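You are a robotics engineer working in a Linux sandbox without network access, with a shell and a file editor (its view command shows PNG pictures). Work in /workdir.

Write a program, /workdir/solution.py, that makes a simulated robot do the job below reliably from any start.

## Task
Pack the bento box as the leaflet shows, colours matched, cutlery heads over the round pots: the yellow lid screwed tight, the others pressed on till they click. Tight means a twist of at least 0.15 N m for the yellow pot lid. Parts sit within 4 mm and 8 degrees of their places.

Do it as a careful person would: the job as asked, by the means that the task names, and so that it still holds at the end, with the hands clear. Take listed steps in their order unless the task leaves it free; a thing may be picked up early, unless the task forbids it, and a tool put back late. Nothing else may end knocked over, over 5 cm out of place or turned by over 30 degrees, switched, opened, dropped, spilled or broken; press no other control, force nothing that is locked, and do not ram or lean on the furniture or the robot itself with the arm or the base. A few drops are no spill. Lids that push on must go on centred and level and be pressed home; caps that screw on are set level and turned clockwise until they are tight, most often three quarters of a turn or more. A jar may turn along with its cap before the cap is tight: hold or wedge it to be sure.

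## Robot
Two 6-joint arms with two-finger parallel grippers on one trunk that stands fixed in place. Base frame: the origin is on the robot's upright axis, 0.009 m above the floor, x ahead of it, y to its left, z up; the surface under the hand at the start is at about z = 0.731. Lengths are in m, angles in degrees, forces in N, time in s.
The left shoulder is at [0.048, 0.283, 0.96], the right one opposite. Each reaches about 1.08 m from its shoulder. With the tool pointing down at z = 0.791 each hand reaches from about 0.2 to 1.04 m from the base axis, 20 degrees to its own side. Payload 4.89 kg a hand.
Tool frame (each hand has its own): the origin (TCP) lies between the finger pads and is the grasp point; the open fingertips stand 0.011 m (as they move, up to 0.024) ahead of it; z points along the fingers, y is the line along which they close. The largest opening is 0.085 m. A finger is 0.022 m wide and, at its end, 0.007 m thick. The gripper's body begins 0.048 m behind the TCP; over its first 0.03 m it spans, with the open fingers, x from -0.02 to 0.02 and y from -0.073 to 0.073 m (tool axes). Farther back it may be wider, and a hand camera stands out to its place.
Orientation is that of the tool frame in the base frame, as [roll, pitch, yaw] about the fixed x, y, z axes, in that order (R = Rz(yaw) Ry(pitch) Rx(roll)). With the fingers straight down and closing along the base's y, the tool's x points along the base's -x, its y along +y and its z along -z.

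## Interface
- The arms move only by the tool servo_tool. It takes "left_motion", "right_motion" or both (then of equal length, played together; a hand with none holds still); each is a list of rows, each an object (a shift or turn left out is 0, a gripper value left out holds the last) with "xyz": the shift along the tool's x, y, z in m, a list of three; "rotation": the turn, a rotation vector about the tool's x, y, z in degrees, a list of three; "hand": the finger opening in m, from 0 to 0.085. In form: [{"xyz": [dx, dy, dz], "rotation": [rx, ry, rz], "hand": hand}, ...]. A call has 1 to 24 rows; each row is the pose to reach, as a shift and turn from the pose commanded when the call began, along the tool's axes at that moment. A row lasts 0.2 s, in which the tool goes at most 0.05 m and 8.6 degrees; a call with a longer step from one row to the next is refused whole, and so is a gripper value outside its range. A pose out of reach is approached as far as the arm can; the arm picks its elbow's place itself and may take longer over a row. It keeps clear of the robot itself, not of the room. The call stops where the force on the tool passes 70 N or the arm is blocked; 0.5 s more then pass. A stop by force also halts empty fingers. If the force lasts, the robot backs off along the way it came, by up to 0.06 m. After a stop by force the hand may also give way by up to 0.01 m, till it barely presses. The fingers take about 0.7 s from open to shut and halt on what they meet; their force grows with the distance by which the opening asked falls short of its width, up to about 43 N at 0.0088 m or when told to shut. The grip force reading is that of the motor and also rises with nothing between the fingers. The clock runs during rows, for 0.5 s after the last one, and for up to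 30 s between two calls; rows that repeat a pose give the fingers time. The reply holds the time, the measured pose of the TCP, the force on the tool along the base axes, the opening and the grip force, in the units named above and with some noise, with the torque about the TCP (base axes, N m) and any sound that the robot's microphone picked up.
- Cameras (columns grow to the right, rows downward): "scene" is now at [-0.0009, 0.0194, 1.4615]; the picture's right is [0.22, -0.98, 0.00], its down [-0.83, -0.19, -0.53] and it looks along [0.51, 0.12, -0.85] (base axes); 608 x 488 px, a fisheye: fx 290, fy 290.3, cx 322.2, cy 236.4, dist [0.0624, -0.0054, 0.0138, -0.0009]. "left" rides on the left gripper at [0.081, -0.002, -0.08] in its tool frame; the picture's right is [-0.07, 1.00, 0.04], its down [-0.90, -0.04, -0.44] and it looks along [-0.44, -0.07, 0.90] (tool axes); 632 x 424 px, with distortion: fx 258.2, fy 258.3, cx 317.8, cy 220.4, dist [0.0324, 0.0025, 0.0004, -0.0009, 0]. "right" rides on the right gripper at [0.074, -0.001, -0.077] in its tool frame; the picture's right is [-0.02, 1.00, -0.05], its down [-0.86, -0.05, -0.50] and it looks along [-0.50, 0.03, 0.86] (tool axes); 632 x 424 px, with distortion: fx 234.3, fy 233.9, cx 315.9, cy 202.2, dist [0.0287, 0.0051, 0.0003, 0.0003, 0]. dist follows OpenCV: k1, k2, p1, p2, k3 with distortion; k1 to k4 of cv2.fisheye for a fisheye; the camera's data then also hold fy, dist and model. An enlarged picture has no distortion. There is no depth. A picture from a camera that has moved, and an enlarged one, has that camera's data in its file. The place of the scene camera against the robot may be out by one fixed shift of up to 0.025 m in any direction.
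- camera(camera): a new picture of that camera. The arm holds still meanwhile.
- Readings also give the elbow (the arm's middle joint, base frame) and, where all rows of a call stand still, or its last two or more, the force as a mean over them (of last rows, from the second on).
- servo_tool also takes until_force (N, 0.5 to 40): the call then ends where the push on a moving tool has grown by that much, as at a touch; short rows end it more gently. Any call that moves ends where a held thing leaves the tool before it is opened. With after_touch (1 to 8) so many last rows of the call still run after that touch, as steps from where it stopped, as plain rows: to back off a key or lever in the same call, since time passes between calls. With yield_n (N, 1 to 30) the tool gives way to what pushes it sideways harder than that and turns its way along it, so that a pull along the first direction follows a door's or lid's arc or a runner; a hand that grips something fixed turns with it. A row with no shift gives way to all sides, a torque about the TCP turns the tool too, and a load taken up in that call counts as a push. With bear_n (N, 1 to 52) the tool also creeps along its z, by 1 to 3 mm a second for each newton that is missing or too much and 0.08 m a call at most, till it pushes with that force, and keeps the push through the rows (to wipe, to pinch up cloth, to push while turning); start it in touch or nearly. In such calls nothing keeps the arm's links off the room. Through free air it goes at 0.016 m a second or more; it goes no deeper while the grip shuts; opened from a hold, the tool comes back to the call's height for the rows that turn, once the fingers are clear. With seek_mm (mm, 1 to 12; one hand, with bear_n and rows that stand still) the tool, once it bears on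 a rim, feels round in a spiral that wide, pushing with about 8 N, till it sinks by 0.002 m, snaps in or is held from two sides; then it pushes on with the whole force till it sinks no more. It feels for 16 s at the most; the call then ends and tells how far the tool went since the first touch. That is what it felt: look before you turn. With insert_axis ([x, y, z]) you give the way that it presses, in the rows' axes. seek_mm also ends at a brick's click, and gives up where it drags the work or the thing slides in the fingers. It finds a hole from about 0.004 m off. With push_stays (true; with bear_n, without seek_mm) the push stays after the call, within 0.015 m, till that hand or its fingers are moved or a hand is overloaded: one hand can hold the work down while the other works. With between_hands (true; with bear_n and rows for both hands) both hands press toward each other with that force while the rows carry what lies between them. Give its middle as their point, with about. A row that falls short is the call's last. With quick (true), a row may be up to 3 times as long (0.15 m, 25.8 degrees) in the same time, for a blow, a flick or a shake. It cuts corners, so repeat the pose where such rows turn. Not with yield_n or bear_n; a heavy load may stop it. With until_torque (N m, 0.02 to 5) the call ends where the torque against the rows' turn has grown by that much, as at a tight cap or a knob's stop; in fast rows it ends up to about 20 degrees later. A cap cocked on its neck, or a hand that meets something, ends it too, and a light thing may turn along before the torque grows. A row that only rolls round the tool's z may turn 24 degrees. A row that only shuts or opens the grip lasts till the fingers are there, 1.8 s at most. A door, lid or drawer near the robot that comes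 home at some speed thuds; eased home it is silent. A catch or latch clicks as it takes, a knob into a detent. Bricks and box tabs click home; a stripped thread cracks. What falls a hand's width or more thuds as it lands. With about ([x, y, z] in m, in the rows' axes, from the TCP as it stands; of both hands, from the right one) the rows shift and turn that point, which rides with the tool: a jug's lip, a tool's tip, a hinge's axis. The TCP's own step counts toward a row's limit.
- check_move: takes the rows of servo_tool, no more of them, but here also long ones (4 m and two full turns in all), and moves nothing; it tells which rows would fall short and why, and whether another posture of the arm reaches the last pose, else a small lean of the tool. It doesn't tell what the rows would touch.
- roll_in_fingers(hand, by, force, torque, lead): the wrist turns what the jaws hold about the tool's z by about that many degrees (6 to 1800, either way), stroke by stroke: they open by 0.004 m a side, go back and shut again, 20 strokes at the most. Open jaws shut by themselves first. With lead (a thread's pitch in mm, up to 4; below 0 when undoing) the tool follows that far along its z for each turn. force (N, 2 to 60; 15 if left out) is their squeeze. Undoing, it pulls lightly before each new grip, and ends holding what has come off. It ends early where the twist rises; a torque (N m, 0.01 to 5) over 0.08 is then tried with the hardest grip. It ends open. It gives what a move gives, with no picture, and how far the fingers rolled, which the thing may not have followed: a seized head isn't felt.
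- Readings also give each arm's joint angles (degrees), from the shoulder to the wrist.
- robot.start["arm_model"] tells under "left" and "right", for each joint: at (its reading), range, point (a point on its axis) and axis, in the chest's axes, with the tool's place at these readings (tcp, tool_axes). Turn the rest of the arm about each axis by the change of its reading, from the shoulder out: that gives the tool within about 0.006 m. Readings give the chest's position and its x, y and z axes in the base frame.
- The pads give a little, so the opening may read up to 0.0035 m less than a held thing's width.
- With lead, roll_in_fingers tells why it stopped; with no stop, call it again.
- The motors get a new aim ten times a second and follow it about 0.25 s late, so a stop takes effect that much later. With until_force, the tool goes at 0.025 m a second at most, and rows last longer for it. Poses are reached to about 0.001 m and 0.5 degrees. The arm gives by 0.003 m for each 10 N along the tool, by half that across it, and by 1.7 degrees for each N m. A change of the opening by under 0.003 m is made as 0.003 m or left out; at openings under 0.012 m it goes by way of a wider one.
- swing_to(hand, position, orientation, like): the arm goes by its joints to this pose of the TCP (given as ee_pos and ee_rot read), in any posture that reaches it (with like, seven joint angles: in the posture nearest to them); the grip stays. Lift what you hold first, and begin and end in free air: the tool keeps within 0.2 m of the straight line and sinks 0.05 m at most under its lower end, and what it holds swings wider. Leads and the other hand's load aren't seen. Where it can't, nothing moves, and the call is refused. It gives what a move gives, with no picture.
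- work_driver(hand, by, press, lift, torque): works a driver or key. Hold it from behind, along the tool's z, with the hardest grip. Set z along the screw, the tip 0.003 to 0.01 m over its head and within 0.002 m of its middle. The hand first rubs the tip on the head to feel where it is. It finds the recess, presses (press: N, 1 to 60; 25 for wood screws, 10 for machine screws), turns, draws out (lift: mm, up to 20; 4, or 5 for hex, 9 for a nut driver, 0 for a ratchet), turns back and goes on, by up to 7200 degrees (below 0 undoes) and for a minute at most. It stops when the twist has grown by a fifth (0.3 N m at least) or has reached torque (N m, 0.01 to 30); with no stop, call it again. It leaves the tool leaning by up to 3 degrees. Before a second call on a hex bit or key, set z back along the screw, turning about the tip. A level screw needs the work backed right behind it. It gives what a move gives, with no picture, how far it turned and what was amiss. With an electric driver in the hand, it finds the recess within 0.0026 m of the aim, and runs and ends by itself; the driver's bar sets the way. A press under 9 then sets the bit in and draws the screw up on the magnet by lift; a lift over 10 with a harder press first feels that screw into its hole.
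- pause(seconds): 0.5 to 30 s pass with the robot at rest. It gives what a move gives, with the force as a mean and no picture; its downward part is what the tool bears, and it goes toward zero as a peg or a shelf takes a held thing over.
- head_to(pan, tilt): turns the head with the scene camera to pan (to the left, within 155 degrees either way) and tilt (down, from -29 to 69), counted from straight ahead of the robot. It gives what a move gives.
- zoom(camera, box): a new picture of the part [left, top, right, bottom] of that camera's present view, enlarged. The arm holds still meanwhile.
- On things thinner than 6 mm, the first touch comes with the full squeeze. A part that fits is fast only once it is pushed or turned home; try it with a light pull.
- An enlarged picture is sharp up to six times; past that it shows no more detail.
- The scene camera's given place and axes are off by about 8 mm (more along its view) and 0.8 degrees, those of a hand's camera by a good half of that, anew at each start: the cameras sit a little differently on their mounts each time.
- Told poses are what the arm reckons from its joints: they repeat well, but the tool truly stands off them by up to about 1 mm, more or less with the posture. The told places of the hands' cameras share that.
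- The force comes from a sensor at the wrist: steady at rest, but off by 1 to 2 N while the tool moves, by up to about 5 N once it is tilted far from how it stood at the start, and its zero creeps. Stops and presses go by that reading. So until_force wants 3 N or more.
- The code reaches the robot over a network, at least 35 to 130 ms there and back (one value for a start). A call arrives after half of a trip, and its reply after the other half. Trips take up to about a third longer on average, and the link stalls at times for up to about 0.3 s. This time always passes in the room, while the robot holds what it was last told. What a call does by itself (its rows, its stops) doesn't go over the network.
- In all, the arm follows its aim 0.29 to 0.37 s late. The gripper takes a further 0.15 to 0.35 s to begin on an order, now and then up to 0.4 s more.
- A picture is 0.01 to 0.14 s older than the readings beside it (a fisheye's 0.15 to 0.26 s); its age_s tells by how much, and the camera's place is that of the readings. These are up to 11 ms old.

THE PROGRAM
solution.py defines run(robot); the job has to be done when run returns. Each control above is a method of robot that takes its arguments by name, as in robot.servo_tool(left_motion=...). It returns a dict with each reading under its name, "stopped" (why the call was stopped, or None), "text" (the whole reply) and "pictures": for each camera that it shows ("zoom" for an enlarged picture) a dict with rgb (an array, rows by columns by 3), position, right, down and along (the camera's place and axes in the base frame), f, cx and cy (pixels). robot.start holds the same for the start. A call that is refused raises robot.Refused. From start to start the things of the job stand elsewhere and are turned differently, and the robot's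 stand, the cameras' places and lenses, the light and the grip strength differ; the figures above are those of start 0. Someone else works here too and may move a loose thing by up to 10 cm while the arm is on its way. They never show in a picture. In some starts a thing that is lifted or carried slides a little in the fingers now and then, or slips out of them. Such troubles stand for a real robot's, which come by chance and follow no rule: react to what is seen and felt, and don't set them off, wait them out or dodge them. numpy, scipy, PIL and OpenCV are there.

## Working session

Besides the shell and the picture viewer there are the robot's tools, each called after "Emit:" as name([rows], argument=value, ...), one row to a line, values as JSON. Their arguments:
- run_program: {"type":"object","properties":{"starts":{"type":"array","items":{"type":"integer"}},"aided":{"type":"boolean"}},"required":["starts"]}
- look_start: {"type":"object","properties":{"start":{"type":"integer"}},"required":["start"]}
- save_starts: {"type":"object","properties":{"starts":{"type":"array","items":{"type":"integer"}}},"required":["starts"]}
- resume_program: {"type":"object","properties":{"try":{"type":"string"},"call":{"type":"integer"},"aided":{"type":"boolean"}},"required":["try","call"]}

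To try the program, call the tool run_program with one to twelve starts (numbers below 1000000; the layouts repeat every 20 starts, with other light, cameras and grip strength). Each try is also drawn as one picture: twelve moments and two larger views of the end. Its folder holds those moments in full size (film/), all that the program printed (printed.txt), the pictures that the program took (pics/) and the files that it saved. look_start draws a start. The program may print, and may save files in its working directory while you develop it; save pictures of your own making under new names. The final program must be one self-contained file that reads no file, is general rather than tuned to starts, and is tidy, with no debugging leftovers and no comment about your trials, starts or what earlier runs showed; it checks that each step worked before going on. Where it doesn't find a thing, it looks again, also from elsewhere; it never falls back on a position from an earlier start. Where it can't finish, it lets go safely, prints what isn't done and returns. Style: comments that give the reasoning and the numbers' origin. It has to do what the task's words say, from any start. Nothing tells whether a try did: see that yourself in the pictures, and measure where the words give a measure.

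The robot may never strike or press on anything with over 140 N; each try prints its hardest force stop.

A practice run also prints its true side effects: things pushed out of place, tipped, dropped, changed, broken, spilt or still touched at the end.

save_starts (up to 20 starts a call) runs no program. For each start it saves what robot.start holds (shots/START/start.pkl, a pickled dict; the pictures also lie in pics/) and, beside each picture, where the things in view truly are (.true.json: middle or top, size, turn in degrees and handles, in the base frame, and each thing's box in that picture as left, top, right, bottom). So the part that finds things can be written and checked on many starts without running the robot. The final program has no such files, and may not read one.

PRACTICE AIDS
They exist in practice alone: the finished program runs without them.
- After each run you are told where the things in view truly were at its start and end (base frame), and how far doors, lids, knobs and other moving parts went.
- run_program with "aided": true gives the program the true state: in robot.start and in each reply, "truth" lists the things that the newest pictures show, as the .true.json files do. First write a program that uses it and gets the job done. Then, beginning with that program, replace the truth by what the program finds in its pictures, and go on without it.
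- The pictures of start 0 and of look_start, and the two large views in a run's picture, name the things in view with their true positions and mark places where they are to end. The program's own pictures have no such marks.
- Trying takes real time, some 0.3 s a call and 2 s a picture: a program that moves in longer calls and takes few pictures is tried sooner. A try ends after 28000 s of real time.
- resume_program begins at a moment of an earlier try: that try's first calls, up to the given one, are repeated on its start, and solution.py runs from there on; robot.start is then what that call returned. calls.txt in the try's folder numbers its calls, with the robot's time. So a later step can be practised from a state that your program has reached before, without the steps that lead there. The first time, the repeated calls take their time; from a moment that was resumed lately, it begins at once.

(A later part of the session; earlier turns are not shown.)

```bash
cd /workdir && wc -l src/*.py && cat dev/build.sh dev/final.sh && cat src/a_shapes.py
```

```text
  347 src/a_shapes.py
  275 src/b_vision.py
  191 src/c_hands.py
  272 src/d_scene.py
  550 src/e_job.py
   15 src/f_run.py
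 1650 total
cd /workdir && cat src/[a-e]_*.py dev/tail.py > solution.py && python3 -m py_compile solution.py
cd /workdir && cat src/[a-f]_*.py > solution.py && python3 -m py_compile solution.py
"""Pack the bento box in the leaflet's order.

All parts share one scale factor, so each is described once, in nominal millimetres.  The hand
cameras are calibrated on the box, which also gives that factor and the table's height.  A part
is found by its colours, and its outline is then fitted to the picture's edges.  The fits leave
about 0.7 mm of play, so the held part and its place are both measured again, by the same camera,
just before it goes in.  Every step is checked by depth, sound or picture.
"""
import re
from itertools import product

import cv2
import numpy as np
from scipy.ndimage import gaussian_filter1d, label, minimum_filter, uniform_filter
from scipy.optimize import least_squares
from scipy.spatial.transform import Rotation

MM = 0.001
UP = np.array([0.0, 0.0, 1.0])


class Setback(Exception):
    """A step did not work out; it may be tried again."""


# ------------------------------------------------------------------------------------ poses

def pose_of(position=(0, 0, 0), yaw=0.0):
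    """A level frame as a 4 x 4 matrix."""
    return twist(position, (0, 0, np.radians(yaw)))


def twist(shift, turn):
    pose = np.eye(4)
    pose[:3, :3] = cv2.Rodrigues(np.array(turn, float))[0]
    pose[:3, 3] = shift
    return pose


def raised(pose, height):
    return pose_of((0, 0, height)) @ pose


def apply(pose, points):
    return np.asarray(points) @ pose[:3, :3].T + pose[:3, 3]


def unit(vectors):
    return vectors / (np.linalg.norm(vectors, axis=-1, keepdims=True) + 1e-12)


def wrap(angle, period=360.0):
    return (angle + period / 2) % period - period / 2


def yaw_of(pose):
    """Heading of a frame, taken from its y axis so that it also serves a downward tool."""
    return np.degrees(np.arctan2(-pose[0, 1], pose[1, 1]))


def tilt_of(pose):
    return np.degrees(np.arccos(np.clip(pose[2, 2], -1, 1)))


def turn_between(a, b):
    """Rotation vector from frame a to frame b, in a's axes and degrees."""
    return Rotation.from_matrix(a[:3, :3].T @ b[:3, :3]).as_rotvec(degrees=True)


def apart(a, b):
    """Level distance between two frames."""
    return np.linalg.norm(a[:2, 3] - b[:2, 3])


inverse = np.linalg.inv


# ---------------------------------------------------------------------------------- colours

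def contrast(a, b):
    """Ratio of two channels; the offset keeps the grain of dark pixels down."""
    return (a - b) / (a + b + 0.06)


def tealness(r, g, b):
    return (g - r - abs(g - b)) / (g + r + 0.06)


def capped(value, knee):
    """Flatten a cue above the knee, so that a sheen on the part does not pass for its outline."""
    return np.minimum(value, knee + 0.1 * (value - knee))


def whiteness(r, g, b):
    low, high = np.minimum(np.minimum(r, g), b), np.maximum(np.maximum(r, g), b)
    return low / (high + 0.06) + 0.3 * np.log(low + 0.06)


def own_tint(r, g, b):
    """The tint in which a part differs from what is round it, as brown may from wood in any way.
    The first axis runs along the outline, the second across it."""
    tint = np.array([4.5 * contrast(r, g), 1.5 * contrast(g, b)])
    step = np.median(tint[:, :, :1] - tint[:, :, -1:], axis=1, keepdims=True)
    return (tint * step).sum(0) / (np.linalg.norm(step, axis=0) + 0.045)


# An outline is where its cue falls, going outward.  Only the fall counts, so a camera's colour
# cast does not matter, and as the cues are ratios, shadows hardly do.
CUES = {
    'teal': lambda r, g, b: capped(tealness(r, g, b), 0.15),
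    'dot': lambda r, g, b: -tealness(r, g, b),
    'blue': lambda r, g, b: capped(2 * contrast(b, g), 0.3),
    'green': lambda r, g, b: capped(contrast(g, np.maximum(r, b)), 0.25),
    'red': lambda r, g, b: capped(contrast(r, g), 0.45),
    'yellow': lambda r, g, b: contrast(np.minimum(r, g), b) + 0.2 * np.log(r + 0.06),
    'tint': own_tint,
    'white': whiteness,
    'light': lambda r, g, b: np.log(r + g + b + 0.2),
    'print': lambda r, g, b: -np.log(r + g + b + 0.2),
}

# Windows that tell parts of like shape apart, wide enough for exposures from half to one and a
# half times the usual: range of hue (degrees), range of saturation, lowest value.
COLOURS = {
    'teal': (152, 202, 0.22, 1, 0.05),
    'blue': (190, 234, 0.18, 1, 0.2),
    'green': (88, 142, 0.3, 1, 0.12),
    'red': (-16, 22, 0.45, 1, 0.18),
    'yellow': (35, 68, 0.45, 1, 0.3),
    'orange': (10, 54, 0.5, 1, 0.3),
    'brown': (10, 50, 0.38, 1, 0.1),
    'white': (0, 360, 0, 0.36, 0.28),
    'lettuce': (62, 125, 0.25, 1, 0.12),
    'mince': (-5, 52, 0.15, 1, 0.04),
    'salsa': (-18, 42, 0.35, 1, 0.15),
    'dressing': (20, 62, 0.25, 1, 0.25),
}


def has_colour(hsv, name):
    h_low, h_high, s_low, s_high, v_low = COLOURS[name]
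    h, s, v = hsv[..., 0], hsv[..., 1], hsv[..., 2]
    return ((h - h_low) % 360 <= h_high - h_low) & (s >= s_low) & (s <= s_high) & (v >= v_low)


# ----------------------------------------------------------------------------------- shapes
# Nominal millimetres, measured in calibrated pictures of the parts.  A part's origin is the
# middle of its underside, x runs along its length and z up.

def rounded(a, b, radius, centre=(0, 0), spacing=4.0):
    """Points and outward normals round a rectangle of half sizes a, b with rounded corners."""
    points, normals = [], []
    corners = np.array([(1, 1), (-1, 1), (-1, -1), (1, -1)]) * (a - radius, b - radius)
    for k, corner in enumerate(corners):
        for t in fractions(radius * np.pi / 2, min(spacing, 3.0)):
            normals.append((np.cos((k + t) * np.pi / 2), np.sin((k + t) * np.pi / 2)))
            points.append(corner + radius * np.array(normals[-1]))
        side = corners[(k + 1) % 4] - corner
        for t in fractions(np.linalg.norm(side), spacing):
            normals.append((np.cos((k + 1) * np.pi / 2), np.sin((k + 1) * np.pi / 2)))
            points.append(corner + t * side + radius * np.array(normals[-1]))
    return np.array(points) + centre, np.array(normals)


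def fractions(length, spacing):
    """Even sample places along a stretch; short ones get six so that a part's ends count."""
    count = max(6, round(length / spacing)) if length > 3.5 else int(length > 1.5)
    return (np.arange(count) + 0.5) / max(count, 1)


def oval(a, b, centre, span=180):
    angles = np.radians(np.linspace(-span, span, 33)[1:])
    circle = np.c_[np.cos(angles), np.sin(angles)]
    return circle * (a, b) + centre, unit(circle * (b, a))


def polyline(corners, centre=(0, 0)):
    """Points and outward normals along corners that run anticlockwise."""
    corners = np.array(corners, float) + centre
    pairs = [(p + t * (q - p), unit(q - p)[::-1] * (1, -1))
             for p, q in zip(corners, corners[1:]) for t in fractions(np.linalg.norm(q - p), 5.0)]
    return tuple(np.array(column) for column in zip(*pairs))


def hollow(outline):
    return outline[0], -outline[1]


def edge_rows(cue, points, face_a, face_b, out, fillet):
    """Edge samples: place, normals of the two faces that meet there, way out, fillet, cue."""
    count = len(points)
    vectors = [np.broadcast_to(v, (count, 3)) for v in (points, face_a, face_b, out)]
    return np.c_[np.hstack(vectors), np.full(count, fillet), np.full(count, list(CUES).index(cue))]


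def rim(cue, outline, z, facing=1, fillet=0.0):
    """The edge between an upright wall and a top (facing 1) or an underside (-1)."""
    points, normals = (np.c_[v, np.zeros(len(v))] for v in outline)
    out = normals + facing * UP
    return edge_rows(cue, points + z * UP - fillet * out, normals, facing * UP, out, fillet)


def slab(cue, outline, bottom, top, fillet=0.0):
    return np.vstack([rim(cue, outline, top, 1, fillet), rim(cue, outline, bottom, -1, fillet)])


def marking(cue, outline, z):
    """A flat outline: a knife edge, which is seen from anywhere above."""
    points, normals = (np.c_[v, np.zeros(len(v))] for v in outline)
    return edge_rows(cue, points + z * UP, 0.01 * normals + UP, 0.01 * normals - UP, normals, 0)


def uprights(cue, a, b, bottom, top, fillet):
    """The four upright edges of a block."""
    heights = np.outer(bottom + (top - bottom) * fractions(top - bottom, 4.0), UP)
    return np.vstack([edge_rows(cue, heights + (i * (a - fillet), j * (b - fillet), 0),
                                (i, 0, 0), (0, j, 0), (i, j, 0), fillet)
                      for i in (-1, 1) for j in (-1, 1)])


def patch(colour, xs, ys, z):
    """Places that have to show a colour."""
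    return colour, np.array([(x, y, z) for x in xs for y in ys], float)


class Shape:
    """half: half length and half width; symmetry: the turn that changes nothing (0: any)."""

    def __init__(self, half, corner, height, symmetry, edges, patches):
        self.half, self.height, self.symmetry = np.array(half, float), height, symmetry
        self.corner, self.patches = corner, patches
        self.footprint = np.vstack([rounded(*half, corner)[0], np.array(
            [(1, 1), (-1, 1), (-1, -1), (1, -1)]) * (self.half - 0.3 * corner)])
        self.hull = np.vstack([np.c_[self.footprint, np.full(len(self.footprint), z)]
                               for z in (0, height)])
        self.rows = rows = np.vstack(edges)
        self.points, self.face_a, self.face_b, self.out = np.split(rows[:, :12], 4, axis=1)
        self.fillet, self.cue = rows[:, 12], rows[:, 13].astype(int)
        self.along = unit(np.cross(self.face_a, self.face_b))
        self.side = np.c_[self.out[:, :2], -self.out[:, :2]].argmax(1)

    def without_foot(self):
        """The shape as it shows in the box, where seats and guides hide its lower edge."""
        return Shape(self.half, self.corner, self.height, self.symmetry,
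                     [self.rows[self.out[:, 2] >= 0]], self.patches)

    def outline(self, eye, every=slice(None)):
        """Edge places, their outward directions, and which of them are contours from the eye."""
        view = unit(np.asarray(eye)[..., None, :] - self.points[every])
        a, b = (view * self.face_a[every]).sum(-1), (view * self.face_b[every]).sum(-1)
        across = np.cross(self.along[every], view)
        end_on = (across ** 2).sum(-1) < 0.2 ** 2
        across = unit(across * (across * self.out[every]).sum(-1, keepdims=True))
        return self.points[every] + self.fillet[every, None] * across, across, (a * b < 0) & ~end_on


BOX_HALF, BOX_HEIGHT, FLOOR = (113.5, 86.5), 70.5, 4.0
SEATS = {'green': (-59, 43), 'brown': (-59, -43), 'red': (59, 43), 'yellow': (59, -43)}
LANES = {'fork': 14, 'spoon': -14}      # across the rest, with the heads toward +x
REST_TOP = 7.3
TINES = [(25, -6), (38, -11), (48, -11), (75, -10.3), (75, -8.3), (48, -7.2), (48, -5.0),
         (75, -4.1), (75, -2.1), (48, -1.1)]
FORK_HEAD = TINES + [(x, -y) for x, y in TINES[::-1]]


def box_shape(with_dots):
    edges = [slab('teal', rounded(*BOX_HALF, 14.5), 0, BOX_HEIGHT)]
    if with_dots:
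        edges += [marking('dot', oval(11, 11, seat), FLOOR + 0.3) for seat in SEATS.values()]
    return Shape(BOX_HALF, 14.5, BOX_HEIGHT, 360 if with_dots else 180, edges,
                 [patch('teal', (-105, 105), (-78, -40, 40, 78), BOX_HEIGHT - 3)])


def container_shape(food, a, b, corner):
    """A white cup with walls 2 mm thick that narrows by 1.5 mm a side toward its foot."""
    edges = [rim('white', rounded(a, b, corner), 38),
             rim('white', hollow(rounded(a - 2, b - 2, corner - 2)), 38),
             rim('white', rounded(a - 1.5, b - 1.5, corner - 1.5), 0, -1)]
    return Shape((a, b), corner, 38, 0 if a == b else 180, edges,
                 [patch(food, np.linspace(-a / 2, a / 2, 5), (-b / 3, 0, b / 3), 34)])


def lid_shape(colour, cue, a, b, corner):
    return Shape((a, b), corner, 11, 0 if a == b else 180,
                 [rim(cue, rounded(a, b, corner), 11, 1, 0.5),
                  rim(cue, rounded(a, b, corner), 0, -1)],
                 [patch(colour, np.linspace(-a, a, 5) * 0.6, (-0.6 * b, 0, 0.6 * b), 11)])


def cutlery_shape(head, head_z):
    return Shape((75, 12.5), 2, 9, 360,
                 [slab('tint', polyline([(23, 6), (-74.7, 6), (-74.7, -6), (23, -6)]), 0, 9, 2),
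                  marking('tint', head, head_z)],
                 [patch('orange', range(-65, 20, 12), (0,), 7),
                  patch('orange', (40, 45), (-6, 0, 6), head_z)])


def ice_pack_shape(edges):
    return Shape((81.5, 7.1), 2.5, 44, 180, edges, [patch('blue', range(-70, 71, 20), (0,), 42)])


def rib_tops():
    """The ice pack has a pair of ribs on each side: the dividers' inner slots."""
    return [marking('light', (np.array([(x + 1.2 * out, side * y) for y in range(8, 12)]),
                              np.tile((out, 0), (4, 1))), 42.4)
            for x, out, side in product((-4.4, 4.4), (-1, 1), (-1, 1))]


def divider_shape():
    sides = [polyline([(47, 2), (-47, 2)]), polyline([(-47, -2), (47, -2)])]
    ends = np.array([(i * 50.5, y) for i in (-1, 1) for y in np.linspace(-0.8, 0.8, 8)])
    return Shape((50.5, 2), 0.5, 44, 180,
                 [rim('white', side, 44, 1, 0.5) for side in sides]
                 + [slab('white', (ends, np.sign(ends) * (1, 0)), 0, 44, 4),
                    uprights('white', 50.5, 2, 4, 40, 0.5)],
                 [patch('white', range(-40, 41, 20), (0,), z) for z in (42, 34)])


EMPTY_BOX, BOX, RIBS = box_shape(True), box_shape(False), ice_pack_shape(rib_tops())
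SHAPES = {
    'ice pack': ice_pack_shape([slab('blue', rounded(81.5, 7.1, 2.5), 0, 44, 2.5),
                                uprights('blue', 81.5, 7.1, 3, 41, 2.5)]),
    'divider': divider_shape(),
    'lettuce tub': container_shape('lettuce', 37.6, 23.9, 12),
    'mince tub': container_shape('mince', 37.6, 23.9, 12),
    'salsa pot': container_shape('salsa', 22.7, 22.7, 22.7),
    'dressing pot': container_shape('dressing', 18.8, 18.8, 18.8),
    'green lid': lid_shape('green', 'green', 41.5, 27.5, 15.6),
    'brown lid': lid_shape('brown', 'tint', 41.5, 27.5, 15.6),
    'red lid': lid_shape('red', 'red', 26.5, 26.5, 26.5),
    'yellow lid': lid_shape('yellow', 'yellow', 22.5, 22.5, 22.5),
    'cutlery rest': Shape((108, 27), 1.5, 14, 360,
                          [slab('white', rounded(108, 27, 1.5), 0, REST_TOP, 1.5),
                           marking('print', oval(24, 12.5, (51, LANES['spoon'])), REST_TOP),
                           marking('print', polyline(FORK_HEAD, (0, LANES['fork'])), REST_TOP)]
                          + [marking('print', polyline(side, (0, y)), REST_TOP)
                             for y in LANES.values()
                             for side in ([(0, 6), (-55, 6)], [(-55, -6), (0, -6)])],
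                          [patch('white', (-98, -88, 88, 98), (-17, 0, 17), REST_TOP)]),
    'spoon': cutlery_shape(oval(24, 12.5, (51, 0), 145), 6.7),
    'fork': cutlery_shape(polyline(FORK_HEAD), 2.5),
    'box lid': Shape((117.5, 90.5), 18.3, 11, 180,
                     [slab('teal', rounded(117.4, 90.4, 18.4), 0, 10),
                      rim('white', rounded(50, 8, 2), 34.3, 1, 2.5)],
                     [patch('teal', (-95, -70, 70, 95), (-70, 0, 70), 10),
                      patch('white', range(-40, 41, 20), (0,), 34)]),
}
```

```bash
cd /workdir && cat src/b_vision.py
```

```text
# ---------------------------------------------------------------------------------- pictures

def tip_reach(opening):
    """How far the fingertips stand ahead of the TCP: they swing on links 57.5 mm long, from
    11 mm when open to 24 mm when shut."""
    return np.sqrt(0.0575 ** 2 - (opening / 2 - 0.0055) ** 2) - 0.033


def gripper_blocks(opening):
    """The gripper as blocks (x, y and z ranges in the tool frame): pads, their backs, the
    knuckles 38 mm above the tips, the links, the palm and the camera."""
    inner, tip = opening / 2, tip_reach(opening)
    finger = [((-0.011, 0.011), (inner, inner + 0.007), (tip - 0.038, tip)),
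              ((-0.008, 0.008), (inner, inner + 0.014), (tip - 0.038, tip - 0.006)),
              ((-0.015, 0.015), (inner + 0.001, inner + 0.036), (tip - 0.06, tip - 0.038)),
              ((-0.02, 0.02), (min(inner, 0.01), 0.073), (-0.08, tip - 0.06))]
    mirrored = [(x, (-y[1], -y[0]), z) for x, y, z in finger]
    return finger + mirrored + [((-0.02, 0.02), (-0.04, 0.04), (-0.08, -0.048)),
                                ((-0.06, 0.105), (-0.04, 0.04), (-0.12, -0.072))]


def sample(image, pixels):
    flat = np.ascontiguousarray(pixels, np.float32).reshape(-1, pixels.shape[-2], 2)
    parts = [cv2.remap(image, flat[k:k + 30000], None, cv2.INTER_LINEAR)
             for k in range(0, len(flat), 30000)]      # remap takes under 2 ** 15 rows
    return np.concatenate(parts).reshape(pixels.shape[:-1] + image.shape[2:])


class Picture:
    """An enlarged, and so undistorted, picture.  camera.error corrects the told camera pose."""

    def __init__(self, data, camera):
        self.rgb = data['rgb'].astype(np.float32) / 255
        # A bright camera clips the ice pack's blue; it is restored from the other two channels.
        r, g, b = np.moveaxis(self.rgb, -1, 0)
        b[:] = np.where(b > 0.94, np.maximum(b, g + 0.7 * (g - r)), b)
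        self.smooth = cv2.GaussianBlur(self.rgb, (0, 0), 1.0)
        self.f, self.centre = data['f'], np.array([data['cx'], data['cy']])
        self.told, self.camera = told_pose(data), camera
        self.clear = np.zeros(self.rgb.shape[:2], np.uint8)
        self.clear[3:-3, 3:-3] = 1

    @property
    def pose(self):
        return self.told @ self.camera.error

    def pixels(self, points):
        """Where points given in the camera's frame are seen."""
        return self.f * points[..., :2] / np.maximum(points[..., 2:], 0.004) + self.centre

    def project(self, points):
        return self.pixels(apply(inverse(self.pose), points))

    def shows(self, pixels):
        return sample(self.clear, pixels) > 0

    def hide(self, points):
        """Leave out of all fits what lies behind the hull of these points."""
        hull = cv2.convexHull(np.clip(self.project(points), -20000, 20000).astype(np.int32))
        cv2.fillConvexPoly(self.clear, hull, 0)

    def coloured(self, pixels, colour):
        rgb = sample(self.smooth, pixels)
        hsv = cv2.cvtColor(rgb.reshape(-1, 1, 3), cv2.COLOR_RGB2HSV).reshape(rgb.shape)
        return has_colour(hsv, colour)


def told_pose(data):
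    pose = pose_of(data['position'])
    pose[:3, :3] = Rotation.from_matrix(
        np.c_[data['right'], data['down'], data['along']]).as_matrix()
    return pose


def cue_values(rgb, cues):
    """Each edge sample's own cue; the samples run along the first axis."""
    values = np.zeros(rgb.shape[:-1], np.float32)
    for index, cue in enumerate(CUES.values()):
        if (cues == index).any():
            values[cues == index] = cue(*np.moveaxis(rgb[cues == index], -1, 0))
    return values


# ------------------------------------------------------------------------------- edge fitting

def find_edges(picture, pixels, normals, cues, reach):
    """Along each normal, the offset in pixels of the edge where the cue falls, or NaN."""
    steps = np.arange(-np.ceil(reach) - 3, np.ceil(reach) + 3.1, 0.5)
    line = pixels[:, None] + steps[:, None] * normals[:, None]
    aside = (normals[:, ::-1] * (1.2, -1.2))[:, None]
    profile = sum(sample(picture.rgb, line + k * aside) for k in (-1, 0, 1)) / 3
    profile = gaussian_filter1d(profile, 1.0, axis=1)
    value, clear = cue_values(profile, cues), picture.shows(line)
    fall = ((value[:, :-6] - value[:, 6:]) * (clear[:, :-6] & clear[:, 6:]))[:, 3:-3]
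    best = (np.sqrt(np.maximum(fall, 0)) * (1 - 0.4 * abs(steps[6:-6]) / reach)).argmax(1)
    rows = np.arange(len(pixels))
    # The cue is not linear in the colours, so the edge's exact place is the middle of the
    # colour change itself.
    change = np.diff(profile[rows[:, None], best[:, None] + np.arange(1, 12)], axis=1)
    weight = np.maximum((change * change.sum(1, keepdims=True)).sum(2), 0) ** 2 + 1e-20
    offset = steps[best + 6] + (weight * np.arange(-2.25, 2.5, 0.5)).sum(1) / weight.sum(1)
    return np.where(fall[rows, best] > 0.05, offset, np.nan)


class Matches:
    """A shape's contour points paired with the edges found near them in one picture."""

    def __init__(self, shape, picture, to_camera, reach):
        points, across, contour = shape.outline(inverse(to_camera)[:3, 3])
        pixels = picture.pixels(apply(to_camera, points))
        seen = contour & picture.shows(pixels)
        self.picture, self.expected = picture, shape.side[seen]
        points, pixels = points[seen], pixels[seen]
        along = picture.pixels(apply(to_camera, points + shape.along[seen])) - pixels
        outward = picture.pixels(apply(to_camera, points + across[seen])) - pixels
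        normals = unit(along[:, ::-1] * (1, -1))
        per_mm = (normals * outward).sum(1)
        normals, per_mm = normals * np.sign(per_mm)[:, None], abs(per_mm)
        offset = np.zeros(0)
        if seen.any():
            offset = find_edges(picture, pixels, normals, shape.cue[seen],
                                max(2.0, reach * np.median(per_mm)))
        found = np.isfinite(offset)
        self.sides, self.points = self.expected[found], points[found]
        self.normals, self.per_mm = normals[found], per_mm[found]
        self.edges = pixels[found] + offset[found, None] * self.normals

    def misses(self, to_camera):
        """Distances to the edges in mm (a pixel counts as 0.6 mm at the most)."""
        pixels = self.picture.pixels(apply(to_camera, self.points))
        return ((pixels - self.edges) * self.normals).sum(1) / np.maximum(self.per_mm, 1.7)


def fit_edges(shape, pictures, to_camera, spread, reach):
    """Fit the numbers x in to_camera(x, picture), each known beforehand to within its spread.

    The search narrows from reach (mm) down to 1 mm.  Returns x and the support: the share of the
    contour in view that then lies on an edge, with a short end worth as much as a long side.
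    """
    # The last unknown is a swelling of the whole outline, as blur and bloom cause it.
    spread = np.append(spread, 0.15)
    x = np.zeros(len(spread))

    def misses(x):
        *numbers, swelling = x * spread
        return swelling + np.concatenate([m.misses(to_camera(np.array(numbers), m.picture))
                                          for m in matches])

    for width in [reach] + [w for w in (8.0, 5.0, 3.0, 1.8) if w < reach] + [1.0, 1.0]:
        matches = [Matches(shape, p, to_camera((x * spread)[:-1], p), width) for p in pictures]
        for _ in range(5):
            miss = misses(x)
            if len(miss) < 8:
                return (x * spread)[:-1], 0.0
            slope = np.array([misses(x + 1e-3 * e) - miss for e in np.eye(len(x))]).T / 1e-3
            weight = 1 / (1 + (miss / (0.35 * width)) ** 2) ** 2
            # Neighbouring edge points err alike: a picture counts as 40 points good to 0.15 mm.
            weight *= min(1, 40 * len(pictures) / len(miss)) / (0.15 * width) ** 2
            x -= np.linalg.solve((slope.T * weight) @ slope + np.eye(len(x)),
                                 (slope.T * weight) @ miss + x)
    hits = np.concatenate([m.sides for m in matches])[abs(misses(x)) < 0.45]
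    expected = np.bincount(np.concatenate([m.expected for m in matches]))
    worth = np.minimum(expected, max(8, expected.sum() / 7))
    return (x * spread)[:-1], (worth[hits] / expected[hits]).sum() / worth.sum()


def sized(pose, scale):
    """The map from a shape's nominal millimetres to metres."""
    return pose @ np.diag([scale * MM] * 3 + [1])


def fit_pose(shape, scale, pictures, pose, shift, turn, reach=5.0, pivot=None):
    """Refine a pose that is known to within shift (mm) and turn (degrees) in a pivot's axes."""
    pivot = pose if pivot is None else pivot
    from_pivot = inverse(pivot) @ pose
    views = {picture: inverse(picture.pose) @ pivot for picture in pictures}
    model = sized(from_pivot, scale)
    x, support = fit_edges(shape, pictures, lambda x, p: views[p] @ twist(x[:3], x[3:]) @ model,
                           np.r_[np.multiply(shift, MM), np.radians(turn)], reach)
    return pivot @ twist(x[:3], x[3:]) @ from_pivot, support


def fit_standing(shape, scale, pictures, pose, reach=5.0, rise=0.3):
    """Refine the pose of a thing that stands level at a known height."""
    return fit_pose(shape, scale, pictures, pose, (8, 8, rise),
                    (0, 0, 8 if shape.symmetry else 0), reach)


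def colour_match(shape, scale, picture, pose):
    """The share of the shape's worst patch that shows its colour."""
    shares = []
    for colour, points in shape.patches:
        pixels = picture.project(apply(sized(pose, scale), points))
        seen = picture.shows(pixels)
        shares.append((picture.coloured(pixels, colour) & seen).sum()
                      / max(seen.sum(), 0.5 * len(points)))
    return min(shares)


def contour_match(shape, scale, picture, poses, gap, samples):
    """For each pose, how clearly the cue falls from gap mm inside the contour to gap outside."""
    every = np.linspace(0, len(shape.points) - 1, samples).astype(int)
    to_camera = inverse(picture.pose) @ sized(poses, scale)
    points, across, contour = shape.outline(inverse(to_camera)[:, :3, 3], every)
    pixels = np.array([picture.pixels((points + shift * across) @ to_camera[:, :3, :3].swapaxes(1, 2)
                                      + to_camera[:, None, :3, 3])
                       for shift in (-min(gap, 0.6 * shape.half[1]), gap)])
    seen = contour & picture.shows(pixels).all(0)
    values = cue_values(np.moveaxis(sample(picture.smooth, pixels), 2, 0), shape.cue[every])
    fall = np.clip((values[:, 0] - values[:, 1]).T / 0.25, 0, 1) * seen
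    return fall.sum(1) / np.maximum(seen.sum(1), 0.7 * contour.sum(1) + 1)


def coloured_poses(shape, scale, picture, region, z, step):
    """Those of a grid of standing poses at which most of each patch shows its colour."""
    pad = int(np.linalg.norm(shape.half) * scale / step) + 1
    grid = np.meshgrid(*(np.arange(low - pad * step * MM, high + pad * step * MM, step * MM)
                         for low, high in region), indexing='ij')
    places = np.dstack([*grid, np.full(grid[0].shape, z)])
    maps = []
    for colour, points in shape.patches:
        pixels = picture.project(places + points[0, 2] * scale * MM * UP)
        seen, coloured = picture.shows(pixels), picture.coloured(pixels, colour)
        if colour in ('white', 'orange'):       # the table may share these tints, but is darker
            light = sample(picture.smooth, pixels).max(2)
            across = 2 * int((shape.half[1] + shape.height) / step) + 5
            coloured &= light > 1.2 * minimum_filter(light, across)
        maps.append(np.array([coloured & seen, seen], np.uint8))
    places = places[pad:-pad, pad:-pad]
    rows, columns = places.shape[:2]
    turns = max(1, round(np.radians(shape.symmetry) * shape.half[0] / (1.3 * step)))
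    poses = []
    for turn in (pose_of(yaw=k * shape.symmetry / turns) for k in range(turns)):
        chosen = np.ones((rows, columns), bool)
        for (_, points), marks in zip(shape.patches, maps):
            cells = np.rint(apply(turn, points)[:, :2] * scale / step).astype(int) + pad
            hits, views = sum(marks[:, i:i + rows, j:j + columns] for i, j in cells)
            chosen &= (hits > 0.7 * views) & (views > 0.45 * len(cells))
        poses.append(np.tile(turn, (chosen.sum(), 1, 1)))
        poses[-1][:, :3, 3] = places[chosen]
    return np.concatenate(poses)


def search(shape, scale, picture, region, z, step=4.0, rise=0.3, count=4):
    """Where a shape stands at height z within region (x and y ranges), as (quality, pose), best
    first.  A grid of poses is thinned by colour, then by contour, and the best are fitted."""
    step = min(step, 1.2 * shape.half[1])       # or a divider would fall between the grid's lines
    poses = coloured_poses(shape, scale, picture, region, z, step)
    if not len(poses):
        return []
    for samples in (18, 70):
        scores = np.concatenate([
            contour_match(shape, scale, picture, poses[k:k + 2000], 0.7 * step, samples)
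            for k in range(0, len(poses), 2000)])
        best = np.argsort(-scores)[:2000]
        poses, scores = poses[best], scores[best]
    found = []

    def fit(guess, reach):
        pose, support = fit_standing(shape, scale, [picture], guess, reach, rise)
        found.append((support * colour_match(shape, scale, picture, pose), pose))
        found.sort(key=lambda entry: -entry[0])

    while len(found) < count and scores.max() > 0.15:
        guess = poses[scores.argmax()]
        near = np.linalg.norm(poses[:, :2, 3] - guess[:2, 3], axis=1) < 4 * step * MM
        if shape.symmetry == 360:
            near &= poses[:, :2, 0] @ guess[:2, 0] > 0
        scores[near] = 0
        fit(guess, 1.3 * step)
    for (_, best), along in product(found[:1], (-2.5, 2.5)):    # its ends may be on wrong edges
        fit(best @ pose_of((along * MM, 0, 0)), 1.8)
    return found
```

```bash
cd /workdir && cat src/c_hands.py
```

```text
# --------------------------------------------------------------------------- cameras and hands

DOWNWARD = np.diag([-1.0, 1.0, -1.0, 1.0])     # the tool at yaw 0: its camera on the robot's side
WRIST_RANGE = 168.0     # the last joint turns 175 degrees either way
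CREEP = 2 * MM          # per row: at 10 mm/s a touch stops the arm before the force builds up
LANDING = np.array([0.8 * MM] * 3 + [0.45] * 3)    # it moves in steps of 1 mm and 0.5 degrees
TOUCH = 4.0             # N; the reading is off by up to 2 N while the tool moves


def tool_pose(position, yaw):
    return pose_of(position, yaw) @ DOWNWARD


class Camera:
    def __init__(self, robot, name):
        self.robot, self.name = robot, name
        self.lens = robot.start['pictures'][name]
        self.error = np.eye(4)

    def enlarge(self, told, points):
        """A picture of the part of the view that holds the points; with None, of all of it."""
        lens = self.lens
        size = np.array(lens['rgb'].shape[1::-1])
        low, high = np.zeros(2), size
        if points is not None:
            rays = apply(inverse(told @ self.error), points)
            rays = np.clip(rays / np.maximum(rays[:, 2:], 0.01), (-2, -2, 1), (2, 2, 1))
            matrix = np.array([[lens['f'], 0, lens['cx']],
                               [0, lens.get('fy', lens['f']), lens['cy']], [0, 0, 1]], float)
            model = cv2.fisheye if lens.get('model') == 'fisheye' else cv2
            pixels = model.projectPoints(rays[None], np.zeros(3), np.zeros(3), matrix,
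                                         np.array(lens.get('dist', [0] * 4), float))[0]
            low = np.clip(pixels.reshape(-1, 2).min(0), 0, size - 60)
            high = np.clip(pixels.reshape(-1, 2).max(0), low + 60, size)
        reply = self.robot.zoom(camera=self.name, box=[int(v) for v in (*low, *high)])
        return Picture(reply['pictures']['zoom'], self)


class Hand:
    """One arm.  pose is the measured pose of its tool, aim the commanded one."""

    def __init__(self, robot, side):
        self.robot, self.side, self.sign = robot, side, 1 if side == 'left' else -1
        self.camera = Camera(robot, side)
        self.shoulder = np.array(robot.start['arm_model'][side]['point'][0][:2])
        self.clicks, self.holding, self.aim = 0, None, np.eye(4)
        self.read(robot.start)
        self.aim = self.pose
        self.mount = inverse(self.pose) @ told_pose(self.camera.lens)

    def read(self, reply):
        self.pose = pose_of(reply[f'{self.side}_ee_pos'])
        self.pose[:3, :3] = Rotation.from_euler('xyz', reply[f'{self.side}_ee_rot'],
                                                degrees=True).as_matrix()
        self.force = np.array(reply[f'{self.side}_wrist_force'])
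        self.torque = np.array(reply[f'{self.side}_wrist_torque'])
        self.opening = reply[f'{self.side}_gripper_width']
        self.joints = np.array(reply[f'{self.side}_joint angles'])
        self.stopped = reply['stopped']
        self.clicks += bool(re.search('heard:.*(click|snap)', reply['text']))
        # The arm lands anywhere within LANDING of its aim.  Chasing that would double the error,
        # so only a larger miss is taken in full as a change of the aim.
        miss = np.r_[apply(inverse(self.aim), self.position), turn_between(self.aim, self.pose)]
        miss *= np.where(abs(miss) > LANDING, 1, 0.2)
        self.aim = self.aim @ twist(miss[:3], np.radians(miss[3:]))

    @property
    def position(self):
        return self.pose[:3, 3]

    @property
    def flipped(self):
        """Whether the hand hangs 0.1 m behind its wrist, and not ahead of it."""
        return self.joints[5] < 0

    def heading(self, position):
        """The yaw at which the wrist joint is in its middle; the hand hangs 0.134 m inward of
        the arm's plane."""
        x, y = position[:2] - self.shoulder
        inward = self.sign * np.arcsin(min(1, 0.134 / np.hypot(x, y)))
        return np.degrees(np.arctan2(y, x) + inward) + 180 * self.flipped

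    def wrist(self, pose):
        return wrap(yaw_of(pose) - self.heading(pose[:3, 3]))

    def is_near(self, pose):
        """At the table's level the arm gets within 0.28 m of its shoulder's axis only flipped."""
        return np.linalg.norm(pose[:2, 3] - self.shoulder) < 0.29

    def flip(self, height):
        """Swing the wrist over, which also turns the hand by half a turn."""
        position = np.r_[self.shoulder + (0.3, 0), height]
        yaw = self.heading(position)
        self.travel(tool_pose(position, yaw), height)
        like = self.joints - np.sign(self.joints[5]) * np.array((0, 0, 0, 0, 180, 180, 0))
        self.aim = tool_pose(position, yaw + 180)
        self.read(self.robot.swing_to(hand=self.side, position=position.tolist(),
                                      orientation=[180, 0, float(wrap(yaw))], like=like.tolist()))

    def send(self, rows, **options):
        self.read(self.robot.servo_tool(**{f'{self.side}_motion': rows}, **options))
        if self.holding and 'left the tool' in (self.stopped or ''):
            raise Setback(f'the {self.holding} slipped in the fingers')

    def follow(self, poses, opening=None, **options):
        """Play poses as rows.  Returns whether the arm got through without a stop."""
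        for first in range(0, len(poses), 24):
            rows = [{'xyz': apply(inverse(self.aim), pose[:3, 3]).tolist(),
                     'rotation': turn_between(self.aim, pose).tolist()}
                    for pose in poses[first:first + 24]]
            self.aim = goal = poses[first + len(rows) - 1]
            if opening is not None:
                rows[0]['hand'] = float(np.clip(opening, 0, 0.085))
            self.send(rows, **options)
            if self.stopped:
                return False
            if np.linalg.norm(self.position - goal[:3, 3]) > 0.01:
                raise Setback(f'the {self.side} hand does not reach that far')
        return True

    def line(self, start, end, step):
        """Poses from start to end, turning the way that the wrist joint allows."""
        yaws = [self.heading(pose[:3, 3]) + self.wrist(pose) for pose in (start, end)]
        leans = [turn_between(tool_pose((0, 0, 0), yaw), pose)
                 for yaw, pose in zip(yaws, (start, end))]
        turn = abs(yaws[1] - yaws[0]) + np.linalg.norm(leans[1] - leans[0])
        shift = end[:3, 3] - start[:3, 3]
        # 7 degrees a row keep the 24 rows of a call under half a turn.
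        count = int(np.ceil(max(1, np.linalg.norm(shift) / step, turn / 7)))
        return [tool_pose(start[:3, 3] + t * shift, yaws[0] + t * (yaws[1] - yaws[0]))
                @ twist((0, 0, 0), np.radians(leans[0] + t * (leans[1] - leans[0])))
                for t in np.arange(1, count + 1) / count]

    def move(self, *waypoints, step=0.035, opening=None):
        """Through free air; the last pose is repeated so that the arm is at rest afterwards."""
        poses = [pose for start, end in zip((self.aim, *waypoints), waypoints)
                 for pose in self.line(start, end, step)]
        while not self.follow(poses + poses[-1:], opening):
            # A thing that both fingertips merely leant on also counts as held, and as lost.
            if 'left the tool' not in self.stopped:
                raise Setback(f'the {self.side} hand was stopped on its way')
            poses = poses[np.argmin([np.linalg.norm(pose - self.aim) for pose in poses]):]

    def feel(self, goal, force=TOUCH, step=CREEP):
        """Creep toward the goal.  Returns whether something was met."""
        return not self.follow(self.line(self.aim, goal, step), until_force=force)

    def rise(self, by, step=0.015):
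        self.move(raised(self.aim, by), step=step)

    def travel(self, goal, height, opening=None):
        """Up to the height, across, and down to the goal."""
        over = [raised(pose, max(0, height - pose[2, 3])) for pose in (self.aim, goal)]
        self.move(*over, goal, opening=opening)

    def fingers(self, opening):
        self.send([{'hand': float(np.clip(opening, 0, 0.085))}] * 2)

    def bear(self, force, rows=8, **options):
        self.send([{'xyz': [0, 0, 0]}] * rows, bear_n=force, **options)

    def screw(self, angle, force, torque):
        """Turn clockwise while bearing down.  Returns whether the twist grew by the torque."""
        self.bear(force, 4)
        self.send([{'rotation': [0, 0, turn]} for turn in range(6, angle + 1, 6)],
                  bear_n=force, until_torque=torque)
        return 'torque' in (self.stopped or '')

    def relax(self):
        """Take the load off the arm, which gives by 0.3 mm a newton along the tool and by half
        that across it."""
        load = self.pose[:3, :3].T @ self.force
        if np.linalg.norm(load) > 3:
            self.send([{'xyz': (load * (0.15, 0.15, 0.3) * MM * t).tolist()} for t in (0.5, 1, 1)])

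    def lift_off(self):
        self.relax()
        self.rise(0.015)

    def look(self, points=None, margin=0.3 * MM, cover=None):
        """A picture with the fingers masked, and cover, the hull of what they hold.  margin allows
        for the camera's unknown place."""
        picture = self.camera.enlarge(self.pose @ self.mount, points)
        for block in gripper_blocks(self.opening)[:-1]:
            x, y, z = np.add(block, (-margin, margin))
            picture.hide(apply(self.pose, [(i, j, k) for i in x for j in y for k in z]))
        if cover is not None:
            picture.hide(apply(self.pose, cover))
        return picture
```

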